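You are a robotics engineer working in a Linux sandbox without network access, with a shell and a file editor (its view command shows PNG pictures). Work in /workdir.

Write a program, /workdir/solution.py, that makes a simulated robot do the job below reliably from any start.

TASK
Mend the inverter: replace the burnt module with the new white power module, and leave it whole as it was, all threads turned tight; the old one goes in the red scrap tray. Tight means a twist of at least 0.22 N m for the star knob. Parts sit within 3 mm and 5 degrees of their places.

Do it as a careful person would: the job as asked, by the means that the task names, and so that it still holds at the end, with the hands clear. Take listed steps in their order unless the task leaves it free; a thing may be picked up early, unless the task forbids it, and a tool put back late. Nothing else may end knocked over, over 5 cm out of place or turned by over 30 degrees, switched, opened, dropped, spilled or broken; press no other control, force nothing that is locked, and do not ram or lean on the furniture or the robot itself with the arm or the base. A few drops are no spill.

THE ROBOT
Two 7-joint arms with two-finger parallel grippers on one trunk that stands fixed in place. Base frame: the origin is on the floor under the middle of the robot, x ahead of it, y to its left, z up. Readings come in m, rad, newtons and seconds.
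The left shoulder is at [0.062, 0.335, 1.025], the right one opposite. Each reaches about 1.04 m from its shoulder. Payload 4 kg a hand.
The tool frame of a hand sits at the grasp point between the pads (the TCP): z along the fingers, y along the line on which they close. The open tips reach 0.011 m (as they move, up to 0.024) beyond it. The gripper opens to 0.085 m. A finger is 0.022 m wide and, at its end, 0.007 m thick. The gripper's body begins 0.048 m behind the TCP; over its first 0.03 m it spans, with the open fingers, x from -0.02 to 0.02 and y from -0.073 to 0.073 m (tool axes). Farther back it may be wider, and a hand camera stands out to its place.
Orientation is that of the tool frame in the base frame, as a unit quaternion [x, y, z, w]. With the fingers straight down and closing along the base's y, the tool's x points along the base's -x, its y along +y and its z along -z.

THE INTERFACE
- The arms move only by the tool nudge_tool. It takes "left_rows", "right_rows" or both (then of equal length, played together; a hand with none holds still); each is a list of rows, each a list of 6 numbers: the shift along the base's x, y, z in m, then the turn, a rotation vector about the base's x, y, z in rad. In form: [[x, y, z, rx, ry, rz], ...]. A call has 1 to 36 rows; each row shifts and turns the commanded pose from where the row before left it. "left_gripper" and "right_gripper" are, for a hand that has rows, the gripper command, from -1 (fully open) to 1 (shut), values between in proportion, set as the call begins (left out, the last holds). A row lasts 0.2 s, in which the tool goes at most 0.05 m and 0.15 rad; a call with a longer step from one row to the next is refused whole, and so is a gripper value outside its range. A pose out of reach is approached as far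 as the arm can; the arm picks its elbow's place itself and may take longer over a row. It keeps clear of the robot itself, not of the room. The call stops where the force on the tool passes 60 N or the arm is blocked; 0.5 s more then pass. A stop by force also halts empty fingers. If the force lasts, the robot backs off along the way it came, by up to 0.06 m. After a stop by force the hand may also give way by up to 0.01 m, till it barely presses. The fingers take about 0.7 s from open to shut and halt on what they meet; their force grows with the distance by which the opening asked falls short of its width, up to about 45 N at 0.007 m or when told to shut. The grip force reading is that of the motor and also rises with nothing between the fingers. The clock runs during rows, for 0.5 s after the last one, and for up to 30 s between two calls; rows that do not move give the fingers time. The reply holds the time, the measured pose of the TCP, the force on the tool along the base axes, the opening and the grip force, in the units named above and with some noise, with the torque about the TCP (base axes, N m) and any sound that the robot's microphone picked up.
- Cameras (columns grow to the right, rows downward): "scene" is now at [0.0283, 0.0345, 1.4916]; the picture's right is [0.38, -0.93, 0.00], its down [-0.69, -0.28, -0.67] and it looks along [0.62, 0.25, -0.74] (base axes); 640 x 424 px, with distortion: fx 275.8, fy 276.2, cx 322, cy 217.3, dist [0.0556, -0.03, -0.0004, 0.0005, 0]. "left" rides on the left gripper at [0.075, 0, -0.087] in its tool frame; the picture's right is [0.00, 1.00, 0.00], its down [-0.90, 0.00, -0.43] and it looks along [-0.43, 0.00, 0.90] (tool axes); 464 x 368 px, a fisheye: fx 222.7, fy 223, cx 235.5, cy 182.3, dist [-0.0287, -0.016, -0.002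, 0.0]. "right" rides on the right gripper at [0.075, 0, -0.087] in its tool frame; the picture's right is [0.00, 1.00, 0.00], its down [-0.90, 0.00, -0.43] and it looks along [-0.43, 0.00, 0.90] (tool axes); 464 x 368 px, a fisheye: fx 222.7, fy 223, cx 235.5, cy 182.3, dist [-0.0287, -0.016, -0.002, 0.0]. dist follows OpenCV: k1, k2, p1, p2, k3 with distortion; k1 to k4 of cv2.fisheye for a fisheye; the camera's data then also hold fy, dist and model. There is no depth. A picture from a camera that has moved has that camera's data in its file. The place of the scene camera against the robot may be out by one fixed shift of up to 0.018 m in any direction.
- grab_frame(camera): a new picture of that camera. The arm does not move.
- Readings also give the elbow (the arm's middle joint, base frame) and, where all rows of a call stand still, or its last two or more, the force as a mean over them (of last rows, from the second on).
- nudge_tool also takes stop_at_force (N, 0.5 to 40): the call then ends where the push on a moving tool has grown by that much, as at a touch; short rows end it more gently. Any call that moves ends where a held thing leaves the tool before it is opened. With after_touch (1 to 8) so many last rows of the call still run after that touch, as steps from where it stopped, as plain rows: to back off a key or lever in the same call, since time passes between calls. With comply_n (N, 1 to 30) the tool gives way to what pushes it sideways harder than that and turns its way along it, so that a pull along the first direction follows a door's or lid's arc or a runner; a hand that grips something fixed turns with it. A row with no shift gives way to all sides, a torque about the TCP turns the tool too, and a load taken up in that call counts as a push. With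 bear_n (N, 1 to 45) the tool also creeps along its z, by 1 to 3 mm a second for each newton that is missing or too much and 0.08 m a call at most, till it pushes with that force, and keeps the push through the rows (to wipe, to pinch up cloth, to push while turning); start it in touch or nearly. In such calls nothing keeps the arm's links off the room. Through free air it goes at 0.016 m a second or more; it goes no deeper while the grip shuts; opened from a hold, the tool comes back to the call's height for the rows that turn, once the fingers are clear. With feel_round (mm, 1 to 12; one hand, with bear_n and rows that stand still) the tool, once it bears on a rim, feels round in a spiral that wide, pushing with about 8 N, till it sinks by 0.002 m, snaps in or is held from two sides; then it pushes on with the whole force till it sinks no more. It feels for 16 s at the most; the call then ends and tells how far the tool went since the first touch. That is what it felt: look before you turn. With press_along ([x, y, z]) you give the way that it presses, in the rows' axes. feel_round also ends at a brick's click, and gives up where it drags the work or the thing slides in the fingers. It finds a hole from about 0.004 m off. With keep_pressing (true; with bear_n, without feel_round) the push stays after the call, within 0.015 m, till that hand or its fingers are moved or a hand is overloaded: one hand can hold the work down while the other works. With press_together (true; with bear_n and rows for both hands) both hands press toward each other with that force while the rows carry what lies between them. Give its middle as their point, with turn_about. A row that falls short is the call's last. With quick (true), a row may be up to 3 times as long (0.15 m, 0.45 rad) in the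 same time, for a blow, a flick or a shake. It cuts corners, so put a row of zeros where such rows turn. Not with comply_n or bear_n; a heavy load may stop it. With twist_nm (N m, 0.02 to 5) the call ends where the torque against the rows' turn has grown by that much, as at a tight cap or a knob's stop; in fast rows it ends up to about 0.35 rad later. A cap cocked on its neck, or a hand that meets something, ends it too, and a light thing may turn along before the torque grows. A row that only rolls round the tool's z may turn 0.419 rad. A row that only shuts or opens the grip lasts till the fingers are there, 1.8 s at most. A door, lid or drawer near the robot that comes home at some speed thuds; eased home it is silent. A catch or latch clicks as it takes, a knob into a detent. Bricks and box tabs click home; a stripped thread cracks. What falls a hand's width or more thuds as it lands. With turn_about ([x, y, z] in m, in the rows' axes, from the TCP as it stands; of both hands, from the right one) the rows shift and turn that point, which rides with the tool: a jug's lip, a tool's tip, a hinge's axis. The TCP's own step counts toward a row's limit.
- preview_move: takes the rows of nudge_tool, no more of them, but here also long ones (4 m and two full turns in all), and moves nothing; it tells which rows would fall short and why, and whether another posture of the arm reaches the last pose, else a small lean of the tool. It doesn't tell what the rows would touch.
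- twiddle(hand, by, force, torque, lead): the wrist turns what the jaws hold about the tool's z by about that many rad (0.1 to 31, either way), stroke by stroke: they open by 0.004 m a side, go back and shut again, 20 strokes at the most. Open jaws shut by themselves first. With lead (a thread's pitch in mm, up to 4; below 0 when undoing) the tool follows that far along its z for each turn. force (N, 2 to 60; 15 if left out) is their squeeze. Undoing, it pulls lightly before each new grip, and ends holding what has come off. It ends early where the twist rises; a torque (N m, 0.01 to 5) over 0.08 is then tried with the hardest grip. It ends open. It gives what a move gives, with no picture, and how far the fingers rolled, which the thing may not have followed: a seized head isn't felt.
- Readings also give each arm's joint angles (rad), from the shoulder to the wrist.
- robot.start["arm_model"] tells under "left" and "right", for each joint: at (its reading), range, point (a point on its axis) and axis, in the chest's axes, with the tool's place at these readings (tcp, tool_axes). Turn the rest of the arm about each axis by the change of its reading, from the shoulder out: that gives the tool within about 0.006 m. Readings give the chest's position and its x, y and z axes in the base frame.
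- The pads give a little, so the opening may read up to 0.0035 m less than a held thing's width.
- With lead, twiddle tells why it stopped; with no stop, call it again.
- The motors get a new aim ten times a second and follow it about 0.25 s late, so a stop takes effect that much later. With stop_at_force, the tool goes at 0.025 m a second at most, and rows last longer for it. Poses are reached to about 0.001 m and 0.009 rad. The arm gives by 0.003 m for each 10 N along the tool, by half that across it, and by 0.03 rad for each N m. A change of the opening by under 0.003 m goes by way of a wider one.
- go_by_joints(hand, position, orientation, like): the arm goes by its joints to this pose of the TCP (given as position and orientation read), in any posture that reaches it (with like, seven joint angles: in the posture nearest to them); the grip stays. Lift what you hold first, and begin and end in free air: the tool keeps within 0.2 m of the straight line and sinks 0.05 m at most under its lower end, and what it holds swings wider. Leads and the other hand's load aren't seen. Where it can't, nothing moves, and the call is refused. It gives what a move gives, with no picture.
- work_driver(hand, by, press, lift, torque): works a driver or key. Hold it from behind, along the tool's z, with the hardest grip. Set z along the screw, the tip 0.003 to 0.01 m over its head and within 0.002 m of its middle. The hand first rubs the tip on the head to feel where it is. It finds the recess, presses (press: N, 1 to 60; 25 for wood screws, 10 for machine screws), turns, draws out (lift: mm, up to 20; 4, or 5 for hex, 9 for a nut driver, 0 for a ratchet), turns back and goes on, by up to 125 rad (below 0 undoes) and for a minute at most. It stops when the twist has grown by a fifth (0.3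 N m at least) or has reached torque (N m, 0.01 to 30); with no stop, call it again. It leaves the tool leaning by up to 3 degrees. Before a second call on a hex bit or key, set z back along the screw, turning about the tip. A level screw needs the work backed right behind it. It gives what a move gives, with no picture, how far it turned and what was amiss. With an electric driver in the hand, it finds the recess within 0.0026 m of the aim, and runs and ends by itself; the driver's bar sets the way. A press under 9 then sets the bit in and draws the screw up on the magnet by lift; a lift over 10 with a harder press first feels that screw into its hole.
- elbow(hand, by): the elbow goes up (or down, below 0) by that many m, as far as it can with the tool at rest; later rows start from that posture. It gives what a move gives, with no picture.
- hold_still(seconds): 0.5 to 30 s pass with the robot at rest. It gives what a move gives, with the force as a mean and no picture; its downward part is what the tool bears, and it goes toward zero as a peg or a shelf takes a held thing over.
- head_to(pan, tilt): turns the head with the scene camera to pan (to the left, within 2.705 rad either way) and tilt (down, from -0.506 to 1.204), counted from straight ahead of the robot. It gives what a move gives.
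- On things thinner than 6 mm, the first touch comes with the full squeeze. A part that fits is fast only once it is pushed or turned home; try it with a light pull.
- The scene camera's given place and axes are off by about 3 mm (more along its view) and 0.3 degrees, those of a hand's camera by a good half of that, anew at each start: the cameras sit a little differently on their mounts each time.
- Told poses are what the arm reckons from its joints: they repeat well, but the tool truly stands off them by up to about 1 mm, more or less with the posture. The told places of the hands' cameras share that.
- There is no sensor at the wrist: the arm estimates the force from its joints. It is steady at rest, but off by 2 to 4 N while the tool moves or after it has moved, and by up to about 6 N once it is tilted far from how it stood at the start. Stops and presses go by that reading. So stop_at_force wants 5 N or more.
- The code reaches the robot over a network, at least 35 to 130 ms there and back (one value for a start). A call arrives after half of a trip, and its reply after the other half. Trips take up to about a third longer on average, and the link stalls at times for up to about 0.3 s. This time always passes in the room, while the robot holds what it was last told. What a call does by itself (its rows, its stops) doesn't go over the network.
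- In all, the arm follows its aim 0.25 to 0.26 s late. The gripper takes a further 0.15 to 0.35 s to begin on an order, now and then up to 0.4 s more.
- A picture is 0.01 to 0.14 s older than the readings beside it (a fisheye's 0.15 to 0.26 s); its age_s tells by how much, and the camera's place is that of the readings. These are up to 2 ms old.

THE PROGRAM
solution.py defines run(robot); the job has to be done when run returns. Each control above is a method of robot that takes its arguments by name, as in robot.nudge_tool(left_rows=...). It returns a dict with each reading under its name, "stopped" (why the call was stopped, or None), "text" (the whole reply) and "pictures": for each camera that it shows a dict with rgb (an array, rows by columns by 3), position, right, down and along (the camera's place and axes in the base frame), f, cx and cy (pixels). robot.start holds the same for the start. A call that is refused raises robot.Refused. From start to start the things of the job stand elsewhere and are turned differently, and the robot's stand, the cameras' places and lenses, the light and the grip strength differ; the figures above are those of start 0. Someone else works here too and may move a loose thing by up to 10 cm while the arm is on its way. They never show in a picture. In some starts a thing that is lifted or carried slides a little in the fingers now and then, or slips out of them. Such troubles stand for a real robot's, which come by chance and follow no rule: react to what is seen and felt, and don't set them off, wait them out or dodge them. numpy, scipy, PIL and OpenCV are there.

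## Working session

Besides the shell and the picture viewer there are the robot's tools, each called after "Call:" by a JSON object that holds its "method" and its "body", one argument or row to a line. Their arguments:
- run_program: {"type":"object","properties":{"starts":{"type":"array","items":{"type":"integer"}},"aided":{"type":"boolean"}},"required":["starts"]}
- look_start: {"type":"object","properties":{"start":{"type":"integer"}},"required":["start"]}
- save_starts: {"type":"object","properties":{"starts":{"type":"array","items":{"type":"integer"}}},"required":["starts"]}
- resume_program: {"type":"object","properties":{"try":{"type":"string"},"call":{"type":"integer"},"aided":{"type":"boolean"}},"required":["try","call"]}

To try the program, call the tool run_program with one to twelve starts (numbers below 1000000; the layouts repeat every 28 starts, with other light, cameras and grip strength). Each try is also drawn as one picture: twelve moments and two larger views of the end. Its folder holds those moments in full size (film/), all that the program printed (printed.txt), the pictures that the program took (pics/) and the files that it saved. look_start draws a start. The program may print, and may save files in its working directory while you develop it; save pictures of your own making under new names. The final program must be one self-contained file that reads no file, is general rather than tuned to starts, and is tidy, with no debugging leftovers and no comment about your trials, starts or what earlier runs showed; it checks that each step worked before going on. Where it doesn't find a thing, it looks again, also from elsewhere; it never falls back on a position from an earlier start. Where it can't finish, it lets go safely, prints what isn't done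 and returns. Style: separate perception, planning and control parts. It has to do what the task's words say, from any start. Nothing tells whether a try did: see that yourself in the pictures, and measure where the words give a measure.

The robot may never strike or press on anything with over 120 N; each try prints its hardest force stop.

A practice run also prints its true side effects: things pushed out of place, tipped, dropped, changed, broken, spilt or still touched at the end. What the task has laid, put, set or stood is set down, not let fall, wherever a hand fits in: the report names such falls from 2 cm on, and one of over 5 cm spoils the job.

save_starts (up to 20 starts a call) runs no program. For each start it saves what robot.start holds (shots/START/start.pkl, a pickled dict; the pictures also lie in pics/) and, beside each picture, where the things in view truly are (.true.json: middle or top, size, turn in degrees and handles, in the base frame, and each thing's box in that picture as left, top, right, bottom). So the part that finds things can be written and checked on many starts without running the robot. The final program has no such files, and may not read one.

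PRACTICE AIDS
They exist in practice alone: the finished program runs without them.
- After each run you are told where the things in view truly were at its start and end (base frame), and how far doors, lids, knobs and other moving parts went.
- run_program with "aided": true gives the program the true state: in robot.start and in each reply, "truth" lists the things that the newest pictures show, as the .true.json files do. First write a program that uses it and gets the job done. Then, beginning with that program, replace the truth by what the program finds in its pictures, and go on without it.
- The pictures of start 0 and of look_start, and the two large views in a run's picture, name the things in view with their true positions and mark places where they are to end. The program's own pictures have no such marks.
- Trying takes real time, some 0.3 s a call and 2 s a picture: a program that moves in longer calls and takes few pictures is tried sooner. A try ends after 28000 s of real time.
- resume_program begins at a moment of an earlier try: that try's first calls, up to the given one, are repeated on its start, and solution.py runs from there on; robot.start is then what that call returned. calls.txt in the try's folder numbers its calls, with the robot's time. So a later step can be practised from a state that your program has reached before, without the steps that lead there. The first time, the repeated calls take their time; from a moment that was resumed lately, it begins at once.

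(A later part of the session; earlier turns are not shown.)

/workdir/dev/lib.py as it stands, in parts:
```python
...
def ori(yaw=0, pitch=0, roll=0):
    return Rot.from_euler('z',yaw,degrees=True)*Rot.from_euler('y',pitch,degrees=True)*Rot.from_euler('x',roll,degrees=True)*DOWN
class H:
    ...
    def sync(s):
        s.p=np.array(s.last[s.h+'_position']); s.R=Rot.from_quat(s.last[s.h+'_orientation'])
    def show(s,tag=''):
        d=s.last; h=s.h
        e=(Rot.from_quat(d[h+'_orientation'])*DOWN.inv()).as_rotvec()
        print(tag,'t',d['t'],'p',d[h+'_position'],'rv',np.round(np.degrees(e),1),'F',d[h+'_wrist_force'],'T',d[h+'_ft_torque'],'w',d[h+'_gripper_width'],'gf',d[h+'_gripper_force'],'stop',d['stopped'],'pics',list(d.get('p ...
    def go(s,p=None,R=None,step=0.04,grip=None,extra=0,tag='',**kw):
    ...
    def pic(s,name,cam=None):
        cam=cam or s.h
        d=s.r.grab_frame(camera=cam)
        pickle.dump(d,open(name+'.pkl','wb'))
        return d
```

Call:
{"method": "run_program", "body": {
  "starts": [0],
  "aided": true
}}

```text
start 0: the program ran to its end; ended at 29 s after 24 calls; force stops 0; side effects: none; picture: runs/004_start0/film.png
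truly, at the start (base frame, m): white power module middle [0.665, 0.371, 0.795], turned -90.0 degrees; white power module middle [0.522, 0.328, 0.752], turned -31.0 degrees; blue clamp bar middle [0.665, 0.335, 0.81], turned -90.0 degrees; orange finger guard middle [0.665, 0.335, 0.816], turned -90.0 degrees; burnt module middle [0.665, 0.299, 0.795], turned -90.0 degrees; red scrap tray top [0.681, 0.162, 0.744], turned -147.0 degrees; finned heat sink middle [0.665, 0.335, 0.783], turned -90.0 degrees; grey caddy middle [0.651, -0.025, 0.753], turned -90.0 degrees
truly, at the end (base frame, m): white power module middle [0.665, 0.371, 0.795], turned -90.0 degrees; white power module middle [0.522, 0.328, 0.752], turned -31.0 degrees; blue clamp bar middle [0.665, 0.335, 0.81], turned -90.0 degrees; orange finger guard middle [0.665, 0.335, 0.816], turned -90.0 degrees; burnt module middle [0.665, 0.299, 0.795], turned -90.0 degrees; red scrap tray top [0.681, 0.162, 0.744], turned -147.0 degrees; finned heat sink middle [0.665, 0.335, 0.783], turned -90.0 degrees; red scrap tray middle [0.681, 0.162, 0.751], turned -147.0 degrees; leaflet middle [0.871, 0.446, 0.873], turned -93.0 degrees; grey caddy middle [0.651, -0.025, 0.753], turned -90.0 degrees; yellow cloth middle [0.868, -0.003, 0.761], its own corners [[0.853, 0.016, 0.741], [0.877, -0.101, 0.742], [0.818, 0.025, 0.768], [0.836, 0.089, 0.741]], 20% lying open
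 1.281, -0.007, 1.431, 2.279]
right_elbow: [0.1762, -0.1989, 1.4071]
left joints allow a turn about the tool's z of: [6.283, -0.349]
chest position: [-0.0, 0.0001, 1.0249]
chest axes: [[1.0, 0.0, 0.0], [0.0, 1.0, 0.0], [0.0, 0.0, 1.0]]
head pan, tilt: [0.389, 0.834]
dict_keys(['stopped', 'text', 't', 'left_position', 'left_orientation', 'left_wrist_force', 'left_ft_torque', 'left_gripper_width', 'left_gripper_force', 'left_joint angles', 'left_elbow', 'right_position', 'right_orientation', 'right_wrist_force', 'right_ft_torque', 'right_gripper_width', 'right_gripper_force', 'right_joint angles', 'right_elbow', "left joints allow a turn about the tool's z of", 'chest position', 'chest axes', 'head pan, tilt', 'truth', 'pictures'])
taken dict_keys(['stopped', 'text', 'taken', 'truth', 'pictures'])
 t 2.8 p [0.6192, 0.3352, 0.9002] rv [-0.1  0.  -0.1] F [-0.6, -1.1, -0.2] T [0.21, -0.04, 0.1] w 0.0851 gf 0.1 stop None pics []
 t 3.8 p [0.6643, 0.3348, 0.9] rv [ 0.1  0.1 -0.1] F [-0.3, -2.3, 0.0] T [0.26, -0.1, 0.03] w 0.0851 gf 0.0 stop None pics []
 t 5.0 p [0.5798, 0.3346, 0.9002] rv [-0.1 -0.3 -0.1] F [1.0, -0.7, -0.1] T [0.14, 0.09, 0.14] w 0.0851 gf 0.0 stop None pics []
 t 6.3 p [0.5794, 0.3355, 0.8202] rv [  0.  -19.8   0.1] F [0.1, -0.4, 0.7] T [0.12, 0.12, 0.09] w 0.0851 gf 0.2 stop None pics []
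 t 8.9 p [0.5998, 0.3355, 0.7898] rv [  0.  -39.9   0. ] F [-1.4, -0.6, -1.1] T [-0.03, -0.16, 0.08] w 0.0851 gf 0.1 stop None pics []
 t 12.2 p [0.58, 0.3356, 0.9301] rv [  0.  -20.1   0.1] F [0.5, -0.3, -0.8] T [-0.05, 0.08, 0.14] w 0.0851 gf 0.0 stop None pics []
 t 14.1 p [0.7398, 0.3349, 0.9297] rv [  0.  -45.   -0.1] F [-1.8, 0.3, -1.4] T [-0.03, -0.29, -0.12] w 0.0851 gf 0.1 stop None pics []
 t 16.9 p [0.6195, 0.3349, 0.9304] rv [ 0.1 -0.2 -0.1] F [0.7, 0.1, 1.1] T [0.08, 0.02, 0.04] w 0.0851 gf 0.0 stop None pics []
 t 18.2 p [0.5299, 0.3276, 0.7997] rv [ 0.2 -0.2 -0.1] F [0.0, -1.1, 1.2] T [0.21, 0.05, 0.15] w 0.0851 gf 0.2 stop None pics []
 t 19.6 p [0.5297, 0.328, 0.9004] rv [ 0.2 -0.2 -0.1] F [1.1, -2.2, 0.1] T [0.4, 0.26, -0.05] w 0.0851 gf 0.2 stop None pics []
 t 22.7 p [0.6659, 0.3354, 0.8997] rv [ 0.1  0.3 89.9] F [2.2, -0.4, 1.1] T [0.01, 0.36, 0.0] w 0.0851 gf 0.1 stop None pics []
 t 25.7 p [0.6656, 0.3354, 0.8999] rv [ 0.1 -0.2 -0.1] F [0.5, -0.9, -0.7] T [0.1, 0.0, -0.05] w 0.0851 gf 0.0 stop None pics []
 t 28.6 p [0.6655, 0.335, 0.8996] rv [  0.1  -0.1 -90.1] F [1.6, -2.0, 0.2] T [0.36, 0.36, -0.01] w 0.0851 gf 0.1 stop None pics []
```

```bash
cd /workdir; ls -R runs/004_start0 | head -60; head -30 runs/004_start0/printed.txt; cat runs/004_start0/calls.txt | head; cat > dev/mont.py <<'E'
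import sys,pickle,numpy as np,cv2
def load(f):
    if f.endswith('.pkl'):
        d=pickle.load(open(f,'rb')); p=d['pictures'] if 'pictures' in d else {'x':d}
        return list(p.values())[0]['rgb'][:,:,::-1]
    return cv2.imread(f)
out=sys.argv[1]; sc=float(sys.argv[2]); cols=int(sys.argv[3])
ims=[cv2.resize(np.ascontiguousarray(load(f)),None,fx=sc,fy=sc,interpolation=cv2.INTER_CUBIC if sc>1 else cv2.INTER_AREA) for f in sys.argv[4:]]
h=max(i.shape[0] for i in ims); w=max(i.shape[1] for i in ims)
M=np.zeros((h*((len(ims)+cols-1)//cols),w*cols,3),np.uint8)
for k,i in enumerate(ims):
    cv2.putText(i,sys.argv[4+k].split('/')[-1],(4,16),0,0.55,(0,255,255),1)
    M[h*(k//cols):h*(k//cols)+i.shape[0],w*(k%cols):w*(k%cols)+i.shape[1]]=i
cv2.imwrite(out,M)
E
cd runs/004_start0; python3 ../../dev/mont.py /tmp/m.png 2 2 a1.pkl a2.pkl a3.pkl a4.pkl;  python3 ../../dev/mont.py /tmp/m2.png 2 2 a5.pkl a6.pkl a7.pkl a8.pkl
```

```text
runs/004_start0:
a1.pkl
a2.pkl
a3.pkl
a4.pkl
a5.pkl
a6.pkl
a7.pkl
a8.pkl
a9.pkl
calls.txt
film
film.png
pics
printed.txt
s1.pkl
solution.py

runs/004_start0/film:
00_0s.png
01_6s.png
02_6s.png
03_12s.png
04_12s.png
05_18s.png
06_18s.png
07_26s.png
08_26s.png
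09_29s.png
10_29s.png
11_29s.png

runs/004_start0/pics:
000_left.json
000_left.png
000_right.json
000_right.png
000_scene.json
000_scene.png
002_left.json
002_left.png
004_left.json
004_left.png
006_left.json
006_left.png
010_left.json
010_left.png
012_left.json
012_left.png
016_left.json
016_left.png
020_left.json
020_left.png
023_left.json
023_left.png
027_left.json
027_left.png
028_scene.json
028_scene.png
 t 1.6 p [0.6201, 0.3351, 0.9998] rv [0.1 0.2 0. ] F [0.2, -0.6, -0.1] T [0.15, 0.03, 0.04] w 0.0851 gf 0.0 stop None pics []
t: 1.6
left_position: [0.6201, 0.3351, 0.9998]
left_orientation: [0.0, 1.0, 0.001, -0.002]
left_wrist_force: [0.2, -0.6, -0.1]
left_ft_torque: [0.15, 0.03, 0.04]
left_gripper_width: 0.0851
left_gripper_force: 0.0
left_joint angles: [0.374, 0.721, 0.817, 1.121, -0.501, 1.492, -2.798]
left_elbow: [0.325, 0.2341, 1.3379]
right_position: [0.3739, 0.042, 1.0544]
right_orientation: [0.0, 1.0, 0.0, 0.0]
right_wrist_force: [0.5, 0.1, 0.0]
right_ft_torque: [-0.04, 0.08, 0.0]
right_gripper_width: 0.0851
right_gripper_force: 0.0
right_joint angles: [0.876, 0.429, 0.016, 1.281, -0.007, 1.431, 2.279]
right_elbow: [0.1762, -0.1989, 1.4071]
left joints allow a turn about the tool's z of: [6.283, -0.349]
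chest position: [-0.0, 0.0001, 1.0249]
chest axes: [[1.0, 0.0, 0.0], [0.0, 1.0, 0.0], [0.0, 0.0, 1.0]]
head pan, tilt: [0.389, 0.834]
dict_keys(['stopped', 'text', 't', 'left_position', 'left_orientation', 'left_wrist_force', 'left_ft_torque', 'left_gripper_width', 'left_gripper_force', 'left_joint angles', 'left_elbow', 'right_position', 'right_orientation', 'right_wrist_force', 'right_ft_torque', 'right_gripper_width', 'right_gripper_force', 'right_joint angles', 'right_elbow', "left joints allow a turn about the tool's z of", 'chest position', 'chest axes', 'head pan, tilt', 'truth', 'pictures'])
taken dict_keys(['stopped', 'text', 'taken', 'truth', 'pictures'])
 t 2.8 p [0.6192, 0.3352, 0.9002] rv [-0.1  0.  -0.1] F [-0.6, -1.1, -0.2] T [0.21, -0.04, 0.1] w 0.0851 gf 0.1 stop None pics []
 t 3.8 p [0.6643, 0.3348, 0.9] rv [ 0.1  0.1 -0.1] F [-0.3, -2.3, 0.0] T [0.26, -0.1, 0.03] w 0.0851 gf 0.0 stop None pics []
 t 5.0 p [0.5798, 0.3346, 0.9002] rv [-0.1 -0.3 -0.1] F [1.0, -0.7, -0.1] T [0.14, 0.09, 0.14] w 0.0851 gf 0.0 stop None pics []
 t 6.3 p [0.5794, 0.3355, 0.8202] rv [  0.  -19.8   0.1] F [0.1, -0.4, 0.7] T [0.12, 0.12, 0.09] w 0.0851 gf 0.2 stop None pics []
 t 8.9 p [0.5998, 0.3355, 0.7898] rv [  0.  -39.9   0. ] F [-1.4, -0.6, -1.1] T [-0.03, -0.16, 0.08] w 0.0851 gf 0.1 stop None pics []
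 t 12.2 p [0.58, 0.3356, 0.9301] rv [  0.  -20.1   0.1] F [0.5, -0.3, -0.8] T [-0.05, 0.08, 0.14] w 0.0851 gf 0.0 stop None pics []
1 1.6 s nudge_tool
2 1.6 s grab_frame
3 2.8 s nudge_tool
4 2.8 s grab_frame
5 3.8 s nudge_tool
6 3.8 s grab_frame
7 5.0 s nudge_tool
8 6.3 s nudge_tool
9 6.4 s grab_frame
10 8.9 s nudge_tool
```

View /tmp/m.png

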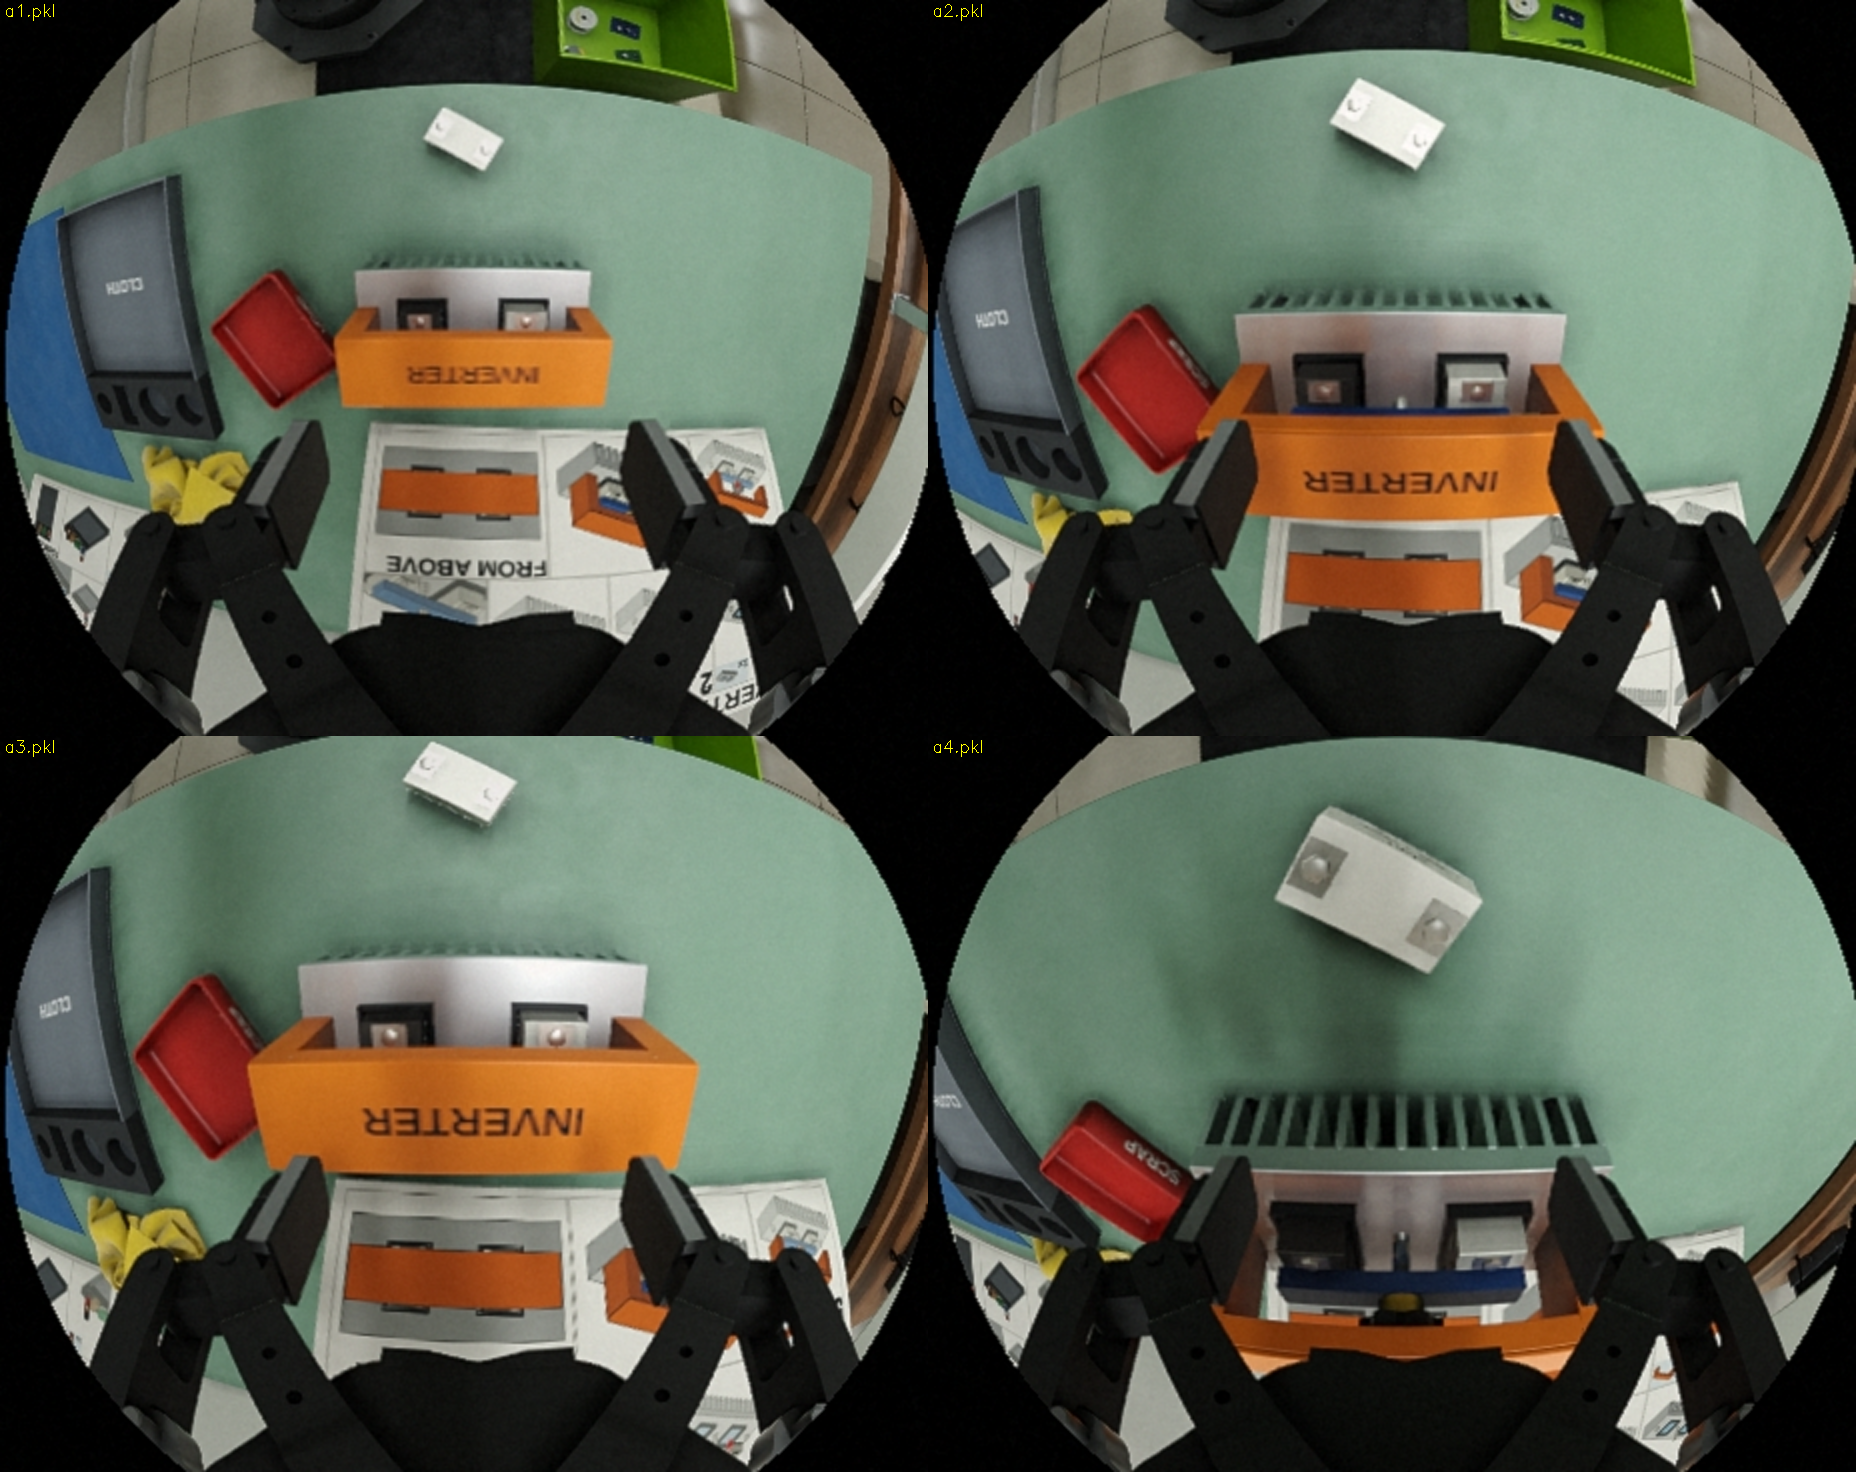

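View /tmp/m2.png

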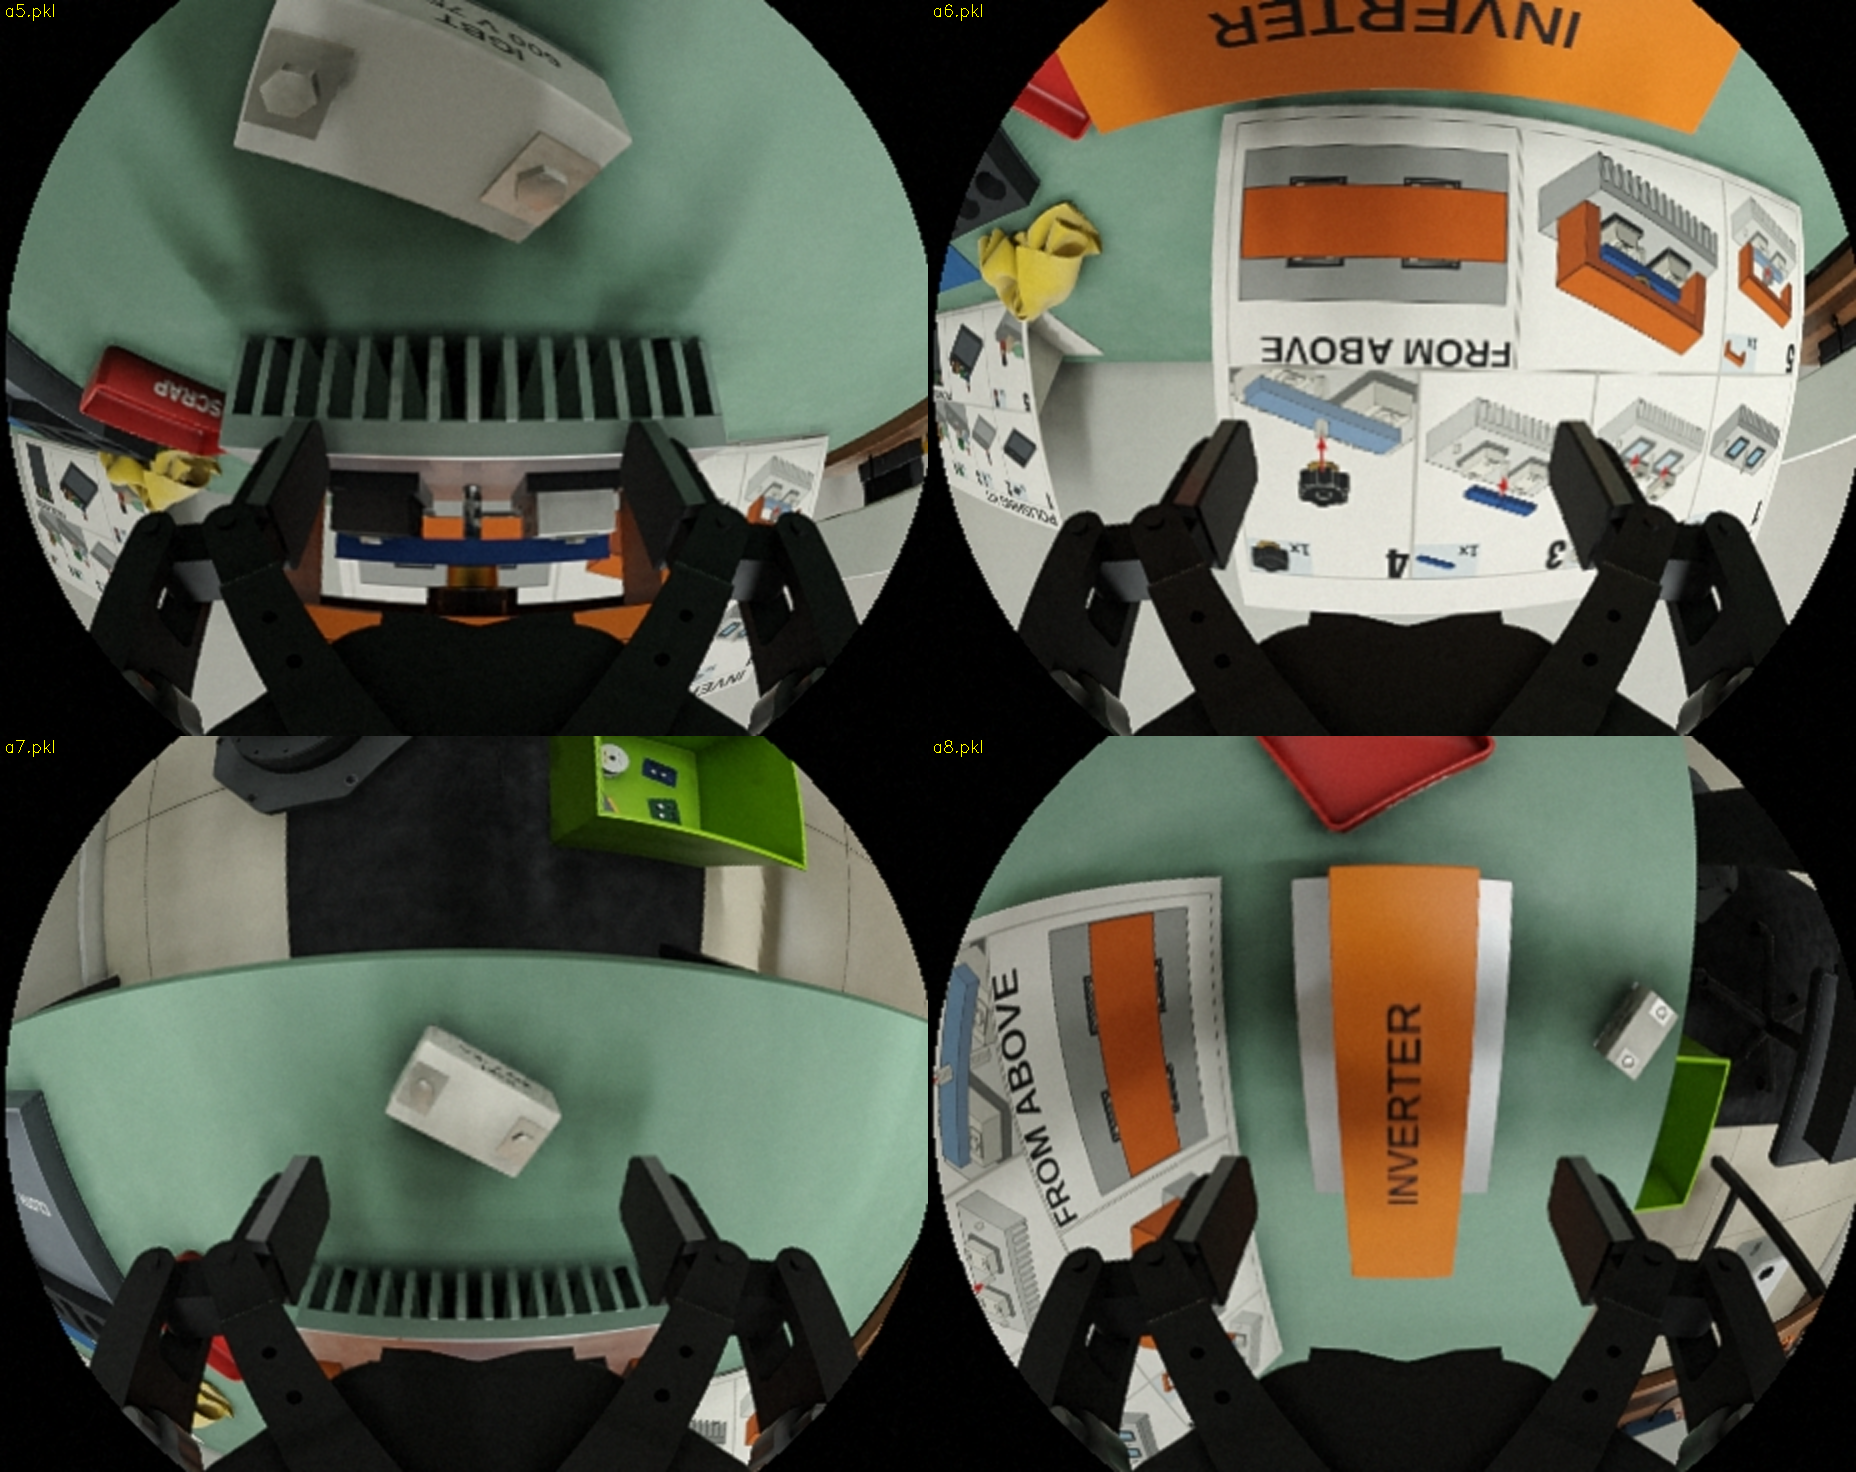

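```bash
cd /workdir; cat >> dev/lib.py <<'E'
def gcmd(w): return float(np.clip(1-2*w/0.085,-1,1))
def truth(d,names=None):
    for t in d.get('truth',[]) if isinstance(d.get('truth'),list) else [d.get('truth')]:
        print('   T',t)
E
cat dev/lib.py > solution.py; cat >> solution.py <<'E'
def run(robot):
    h=H(robot)
    h.go([0.665,0.335,0.9],ori(-90)); print(h.last['left_joint angles']); h.pic('b0')
    h.go([0.665,0.335,0.838],step=0.02)
    h.go(grip=1); h.pic('b1')
    h.go([0.665,0.335,0.843],step=0.002,extra=3)
    h.go([0.665,0.335,0.853],step=0.004,extra=3); h.pic('b2')
    h.go([0.665,0.335,0.92],step=0.02,extra=3); h.pic('b3'); h.pic('s1','scene')
    h.go([0.665,0.56,0.92]);  h.pic('s2','scene')
    h.go([0.665,0.56,0.82]);  h.pic('b4')
    h.go([0.665,0.56,0.785],step=0.004,stop_at_force=6)
    h.go(extra=3,grip=gcmd(0.075)); h.pic('b5')
    h.go([0.665,0.56,0.9]); h.pic('b6')
    h.go([0.665,0.335,0.9],grip=-1); d=h.pic('b7'); truth(d)
    h.go([0.665,0.335,0.86]); h.pic('b8')
    h.go([0.665,0.335,0.86],ori(0)); h.pic('b9')
    h.go([0.70,0.335,0.87],ori(0)); h.pic('b10')
    h.go([0.665,0.335,0.87],ori(0,-45)); h.pic('b11')
    h.go([0.665,0.335,0.9],ori(0)); h.pic('b12');  h.pic('s3','scene')
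E
```

```text
(no output)
```

Call:
{"method": "run_program", "body": {
  "starts": [0],
  "aided": true
}}

```text
start 0: the program ran to its end; ended at 36 s after 33 calls; force stops 0; side effects: none; picture: runs/005_start0/film.png
truly, at the start (base frame, m): white power module middle [0.665, 0.371, 0.795], turned -90.0 degrees; white power module middle [0.522, 0.328, 0.752], turned -31.0 degrees; blue clamp bar middle [0.665, 0.335, 0.81], turned -90.0 degrees; orange finger guard middle [0.665, 0.335, 0.816], turned -90.0 degrees; burnt module middle [0.665, 0.299, 0.795], turned -90.0 degrees; red scrap tray top [0.681, 0.162, 0.744], turned -147.0 degrees; finned heat sink middle [0.665, 0.335, 0.783], turned -90.0 degrees; grey caddy middle [0.651, -0.025, 0.753], turned -90.0 degrees
truly, at the end (base frame, m): white power module middle [0.665, 0.371, 0.795], turned -90.0 degrees; white power module middle [0.522, 0.328, 0.752], turned -31.0 degrees; blue clamp bar middle [0.665, 0.335, 0.81], turned -90.0 degrees; star knob middle [0.665, 0.335, 0.826], turned -90.0 degrees; orange finger guard middle [0.665, 0.559, 0.772], turned -90.0 degrees; burnt module middle [0.665, 0.299, 0.795], turned -90.0 degrees; red scrap tray top [0.681, 0.162, 0.744], turned -147.0 degrees; finned heat sink middle [0.665, 0.335, 0.783], turned -90.0 degrees; red scrap tray middle [0.681, 0.162, 0.751], turned -147.0 degrees; leaflet middle [0.871, 0.446, 0.873], turned -93.0 degrees; grey caddy middle [0.651, -0.025, 0.753], turned -90.0 degrees; yellow cloth middle [0.868, -0.003, 0.761], its own corners [[0.853, 0.016, 0.741], [0.877, -0.101, 0.742], [0.818, 0.025, 0.768], [0.836, 0.089, 0.741]], 20% lying open
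371, 0.795], 'size': [0.028, 0.05, 0.025], 'yaw': -90.0, 'tilt': 0, 'foot_top_z': [0.783, 0.808]}
   T {'name': 'white power module', 'centre': [0.522, 0.328, 0.752], 'size': [0.028, 0.05, 0.025], 'yaw': -31.0, 'tilt': 0, 'foot_top_z': [0.74, 0.765]}
   T {'name': 'blue clamp bar', 'centre': [0.665, 0.335, 0.81], 'size': [0.104, 0.02, 0.01], 'yaw': -90.0, 'tilt': 0, 'foot_top_z': [0.805, 0.815]}
   T {'name': 'star knob', 'centre': [0.665, 0.335, 0.826], 'size': [0.035, 0.032, 0.023], 'yaw': -90.0, 'tilt': 0, 'foot_top_z': [0.815, 0.838]}
   T {'name': 'orange finger guard', 'centre': [0.665, 0.559, 0.772], 'size': [0.168, 0.046, 0.065], 'yaw': -90.0, 'tilt': 0, 'foot_top_z': [0.74, 0.805]}
   T {'name': 'burnt module', 'centre': [0.665, 0.299, 0.795], 'size': [0.028, 0.05, 0.025], 'yaw': -90.0, 'tilt': 0, 'foot_top_z': [0.783, 0.808]}
   T {'name': 'red scrap tray', 'top': [0.681, 0.162, 0.744], 'size': [0.092, 0.082], 'yaw': -147.0}
   T {'name': 'finned heat sink', 'centre': [0.665, 0.335, 0.783], 'size': [0.17, 0.1, 0.087], 'yaw': -90.0, 'tilt': 0, 'foot_top_z': [0.74, 0.827]}
   T {'name': 'red scrap tray', 'centre': [0.681, 0.162, 0.751], 'size': [0.1, 0.09, 0.022], 'yaw': -147.0, 'tilt': 0, 'foot_top_z': [0.74, 0.762]}
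   T {'name': 'leaflet', 'centre': [0.871, 0.446, 0.873], 'size': [0.42, 0.193, 0.265], 'yaw': -93.0, 'tilt': 0, 'foot_top_z': [0.74, 1.005]}
   T {'name': 'grey caddy', 'centre': [0.651, -0.025, 0.753], 'size': [0.196, 0.264, 0.026], 'yaw': -90.0, 'tilt': 0, 'foot_top_z': [0.74, 0.766]}
   T {'name': 'yellow cloth', 'centre': [0.868, -0.003, 0.761], 'corners': [[0.826, -0.077, 0.744], [0.919, -0.067, 0.763], [0.872, 0.089, 0.754], [0.809, 0.088, 0.745]], 'top_z': 0.802, 'own_corners': [[0.853, 0.016, 0.741], [0.877, -0.101, 0.742], [0.818, 0.025, 0.768], [0.836, 0.089, 0.741]], 'lies_open': 0.2}
 t 25.1 p [0.6644, 0.3355, 0.8597] rv [ -0.1   0.  -89.8] F [1.1, 0.1, 0.1] T [-0.02, 0.28, 0.06] w 0.0851 gf 0.1 stop None pics []
 t 28.1 p [0.6648, 0.3352, 0.8592] rv [ 0.  -0.1  0.1] F [0.9, -0.3, 1.5] T [0.03, 0.1, -0.04] w 0.0851 gf 0.1 stop None pics []
 t 28.9 p [0.6992, 0.3355, 0.8686] rv [0.  0.1 0. ] F [0.1, -0.6, -0.3] T [0.12, 0.03, 0.0] w 0.0851 gf 0.1 stop None pics []
 t 32.0 p [0.665, 0.3359, 0.8695] rv [ -0.5 -45.   -0.2] F [-2.5, -1.0, -0.4] T [-0.01, -0.34, 0.04] w 0.0851 gf 0.0 stop None pics []
 t 35.4 p [0.6648, 0.3351, 0.8997] rv [ 0.  -0.2  0. ] F [1.0, -0.2, 1.2] T [0.14, 0.2, 0.02] w 0.0851 gf 0.0 stop None pics []
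```

```bash
cd /workdir/runs/005_start0; grep -v '^   T' printed.txt | head -16; python3 ../../dev/mont.py /tmp/m.png 1.3 3 b0.pkl b1.pkl b2.pkl b3.pkl b4.pkl b6.pkl;  python3 ../../dev/mont.py /tmp/m2.png 2 2 b8.pkl b9.pkl b10.pkl b11.pkl
```

```text
 t 3.0 p [0.6652, 0.3353, 0.9001] rv [  0.1   0.1 -90. ] F [-2.0, 0.0, -1.3] T [0.03, -0.32, 0.0] w 0.0851 gf 0.0 stop None pics []
[0.18, 0.838, 0.417, 1.093, -0.318, 1.271, -1.367]
 t 4.4 p [0.6649, 0.3358, 0.8375] rv [  0.1   0.  -89.8] F [1.8, -0.6, 2.0] T [0.18, 0.37, 0.08] w 0.0851 gf 0.1 stop None pics []
 t 6.4 p [0.6651, 0.3357, 0.8381] rv [  0.4  -0.1 -89.8] F [3.9, 0.3, 0.2] T [0.13, 0.28, 0.13] w 0.0455 gf 43.7 stop None pics []
 t 8.2 p [0.6649, 0.3356, 0.8429] rv [  0.3  -0.1 -89.8] F [1.0, 0.5, -1.8] T [-0.16, 0.27, -0.12] w 0.0455 gf 43.4 stop None pics []
 t 10.0 p [0.6649, 0.3354, 0.8531] rv [  0.3  -0.1 -89.8] F [-0.3, -0.9, -2.6] T [0.22, 0.03, 0.08] w 0.0455 gf 43.7 stop None pics []
 t 12.0 p [0.6654, 0.3355, 0.9205] rv [  0.   -0.1 -89.8] F [2.6, -1.6, -1.3] T [0.31, 0.38, 0.07] w 0.0455 gf 43.1 stop None pics []
 t 14.6 p [0.6657, 0.559, 0.9208] rv [  0.    0.  -89.8] F [1.3, -0.4, -1.0] T [0.11, 0.22, -0.09] w 0.0455 gf 43.4 stop None pics []
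 t 15.9 p [0.6654, 0.5598, 0.8207] rv [  0.   -0.1 -89.8] F [2.0, -0.4, 0.4] T [0.18, 0.24, 0.12] w 0.0455 gf 43.2 stop None pics []
 t 18.4 p [0.6655, 0.5598, 0.7949] rv [  0.3  -0.1 -89.8] F [0.0, -1.9, 1.4] T [0.48, 0.13, 0.25] w 0.0455 gf 43.5 stop stopped in row 9 (left hand): the force on the tool changed by as much as was asked; the commanded pose now lies on the row's line, as far along as the tool got pics []
 t 21.1 p [0.6651, 0.5607, 0.7948] rv [  0.3  -0.1 -89.8] F [1.0, -2.8, -0.5] T [0.71, 0.23, 0.01] w 0.0756 gf 0.0 stop None pics []
 t 22.3 p [0.6647, 0.5605, 0.9] rv [  0.    0.  -89.8] F [1.0, 0.9, -0.2] T [-0.13, 0.13, 0.17] w 0.0756 gf 0.1 stop None pics []
 t 24.1 p [0.6643, 0.3362, 0.8999] rv [  0.3   0.1 -89.8] F [-0.4, -0.6, 0.0] T [0.05, -0.05, 0.01] w 0.0851 gf 0.0 stop None pics []
 t 25.1 p [0.6644, 0.3355, 0.8597] rv [ -0.1   0.  -89.8] F [1.1, 0.1, 0.1] T [-0.02, 0.28, 0.06] w 0.0851 gf 0.1 stop None pics []
 t 28.1 p [0.6648, 0.3352, 0.8592] rv [ 0.  -0.1  0.1] F [0.9, -0.3, 1.5] T [0.03, 0.1, -0.04] w 0.0851 gf 0.1 stop None pics []
 t 28.9 p [0.6992, 0.3355, 0.8686] rv [0.  0.1 0. ] F [0.1, -0.6, -0.3] T [0.12, 0.03, 0.0] w 0.0851 gf 0.1 stop None pics []
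```

View /tmp/m.png

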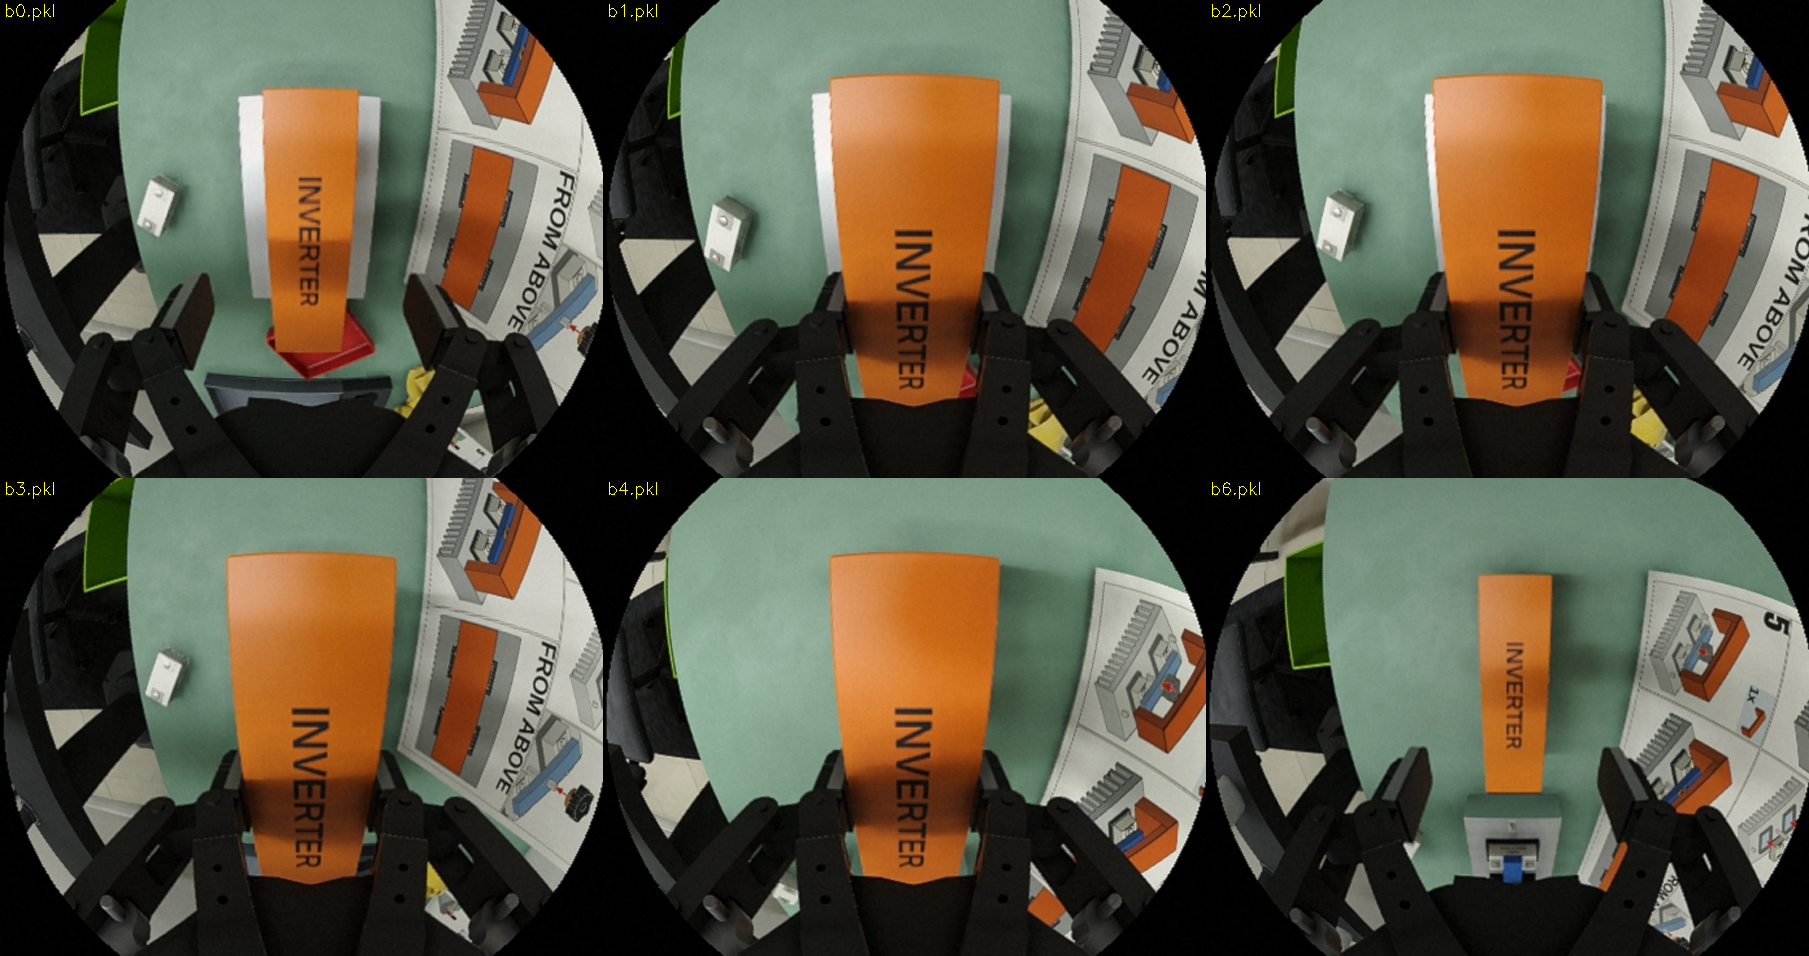

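View /tmp/m2.png

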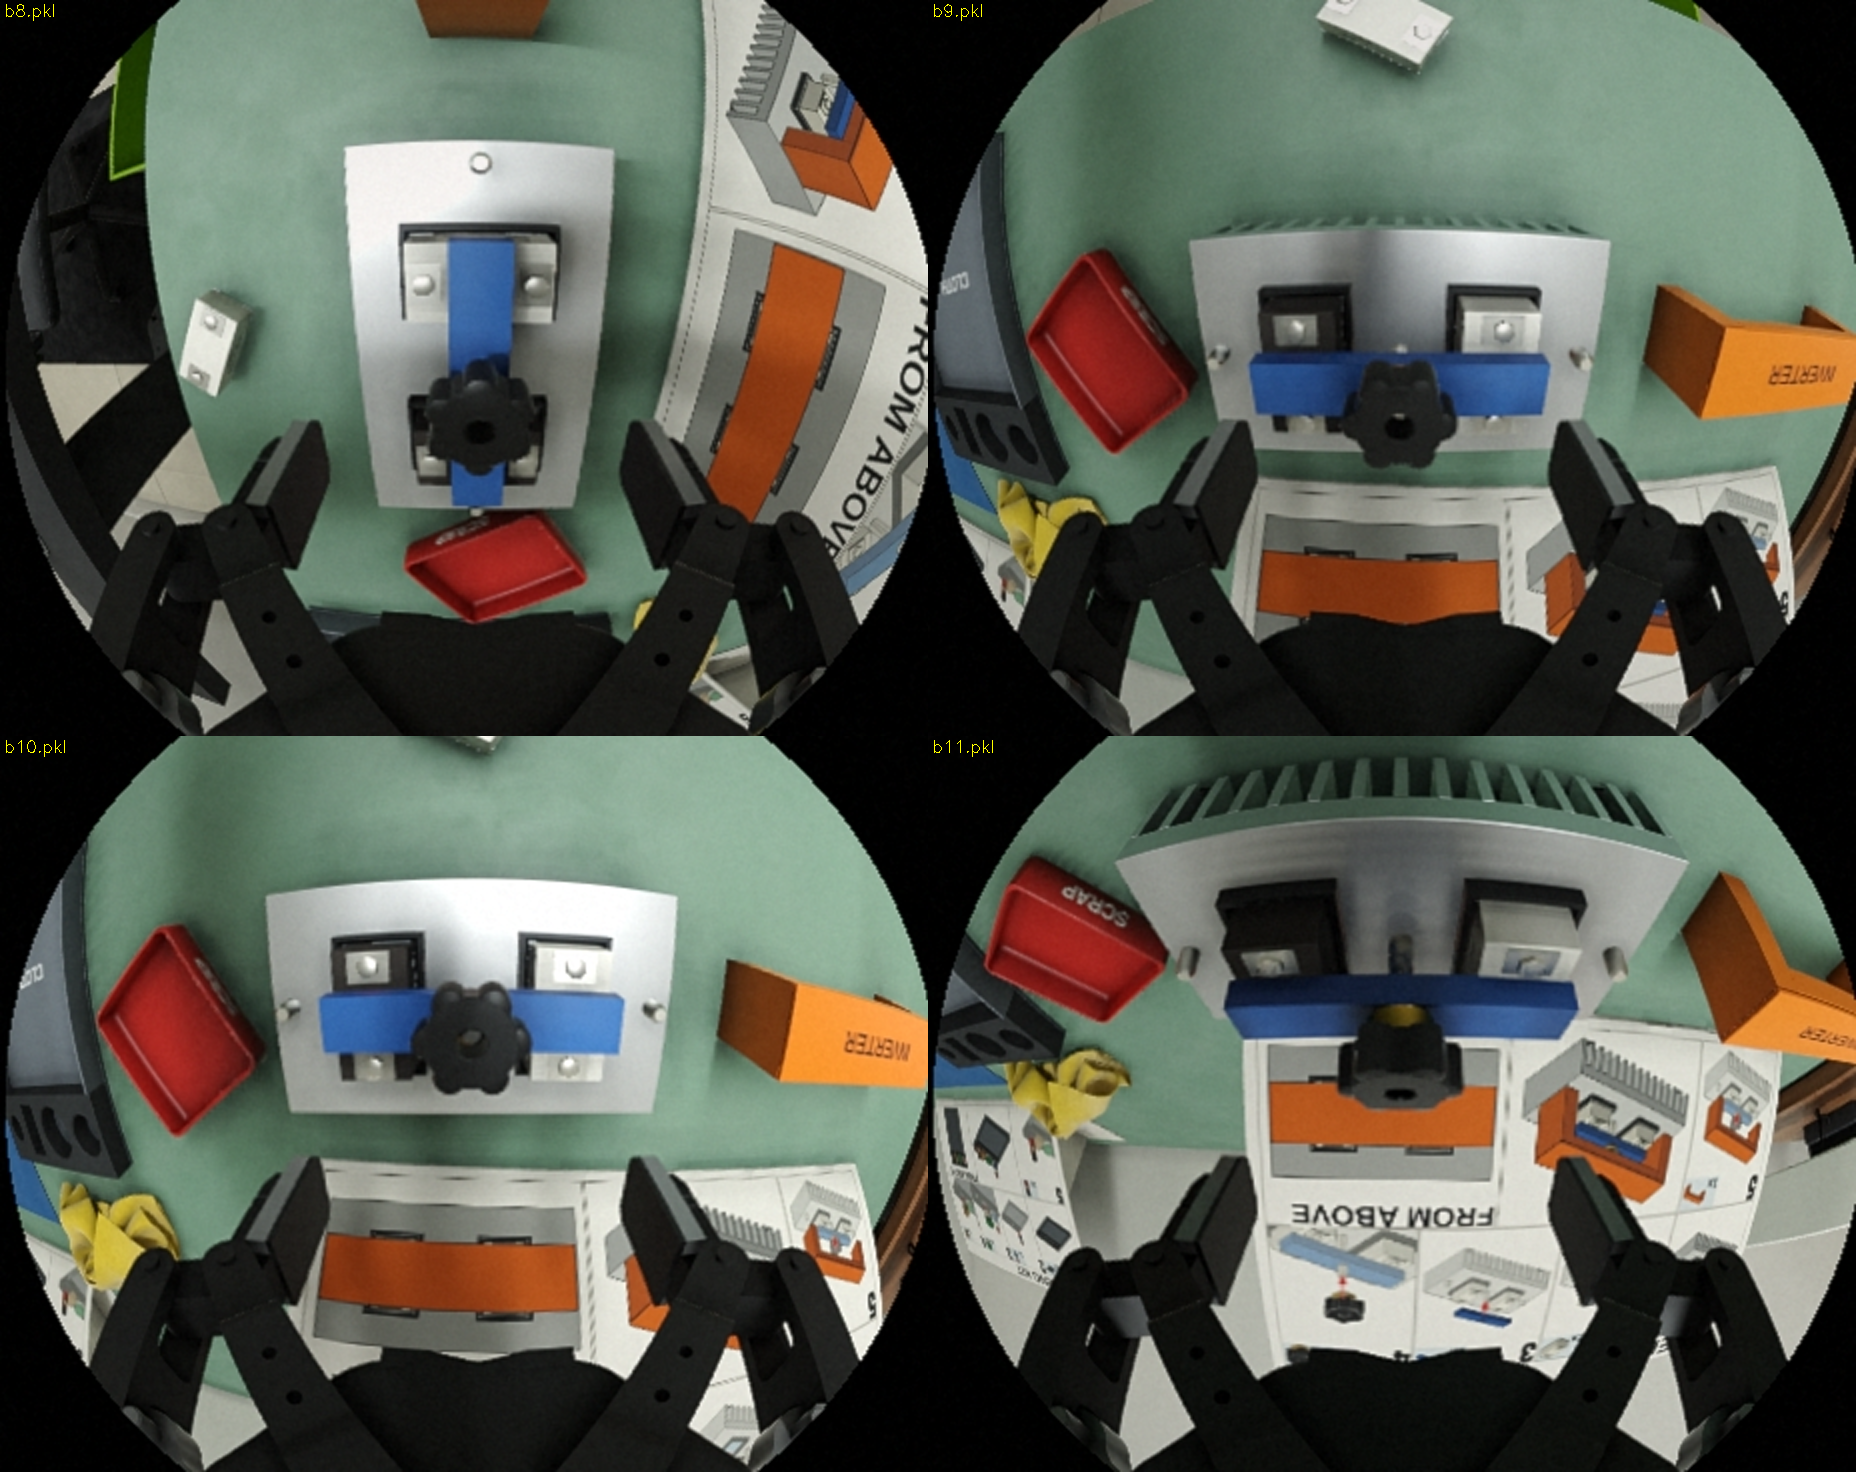

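```bash
cd /workdir; tail -16 runs/005_start0/calls.txt; cat >> dev/lib.py <<'E'
def tw(h,**k):
    h.last=h.r.twiddle(hand=h.h,**k); h.sync(); h.show('TW '+str(k))
    print('   ',[l for l in h.last['text'].split('\n') if not l.startswith(('left_','right_','chest','head','t:'))], h.last['left_joint angles'])
def tk(d,*names):
    for t in d.get('truth',[]):
        if any(n in t['name'] for n in names): print('   T',t['name'],t.get('centre',t.get('top')),t.get('yaw'),t.get('tilt'),t.get('foot_top_z'))
E
cat dev/lib.py > solution.py; cat >> solution.py <<'E'
def run(robot):
    h=H(robot)
    h.go([0.665,0.335,0.88],ori(-90),grip=gcmd(0.055))
    h.go([0.665,0.335,0.843],step=0.01,extra=2); h.pic('c0')
    tw(h,by=-6.28,force=30,torque=0.6,lead=-1.0); tk(h.pic('c1'),'knob','sink','bar')
    tw(h,by=-6.28,force=15,lead=-1.0); tk(h.pic('c2'),'knob','sink','bar')
    tw(h,by=-12.56,force=15,lead=-1.0); tk(h.pic('c3'),'knob','sink','bar')
E
```

```text
18 21.2 s grab_frame
19 22.3 s nudge_tool
20 22.4 s grab_frame
21 24.1 s nudge_tool
22 24.2 s grab_frame
23 25.1 s nudge_tool
24 25.2 s grab_frame
25 28.1 s nudge_tool
26 28.2 s grab_frame
27 28.9 s nudge_tool
28 29.0 s grab_frame
29 32.0 s nudge_tool
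30 32.0 s grab_frame
31 35.4 s nudge_tool
32 35.4 s grab_frame
33 35.5 s grab_frame
```

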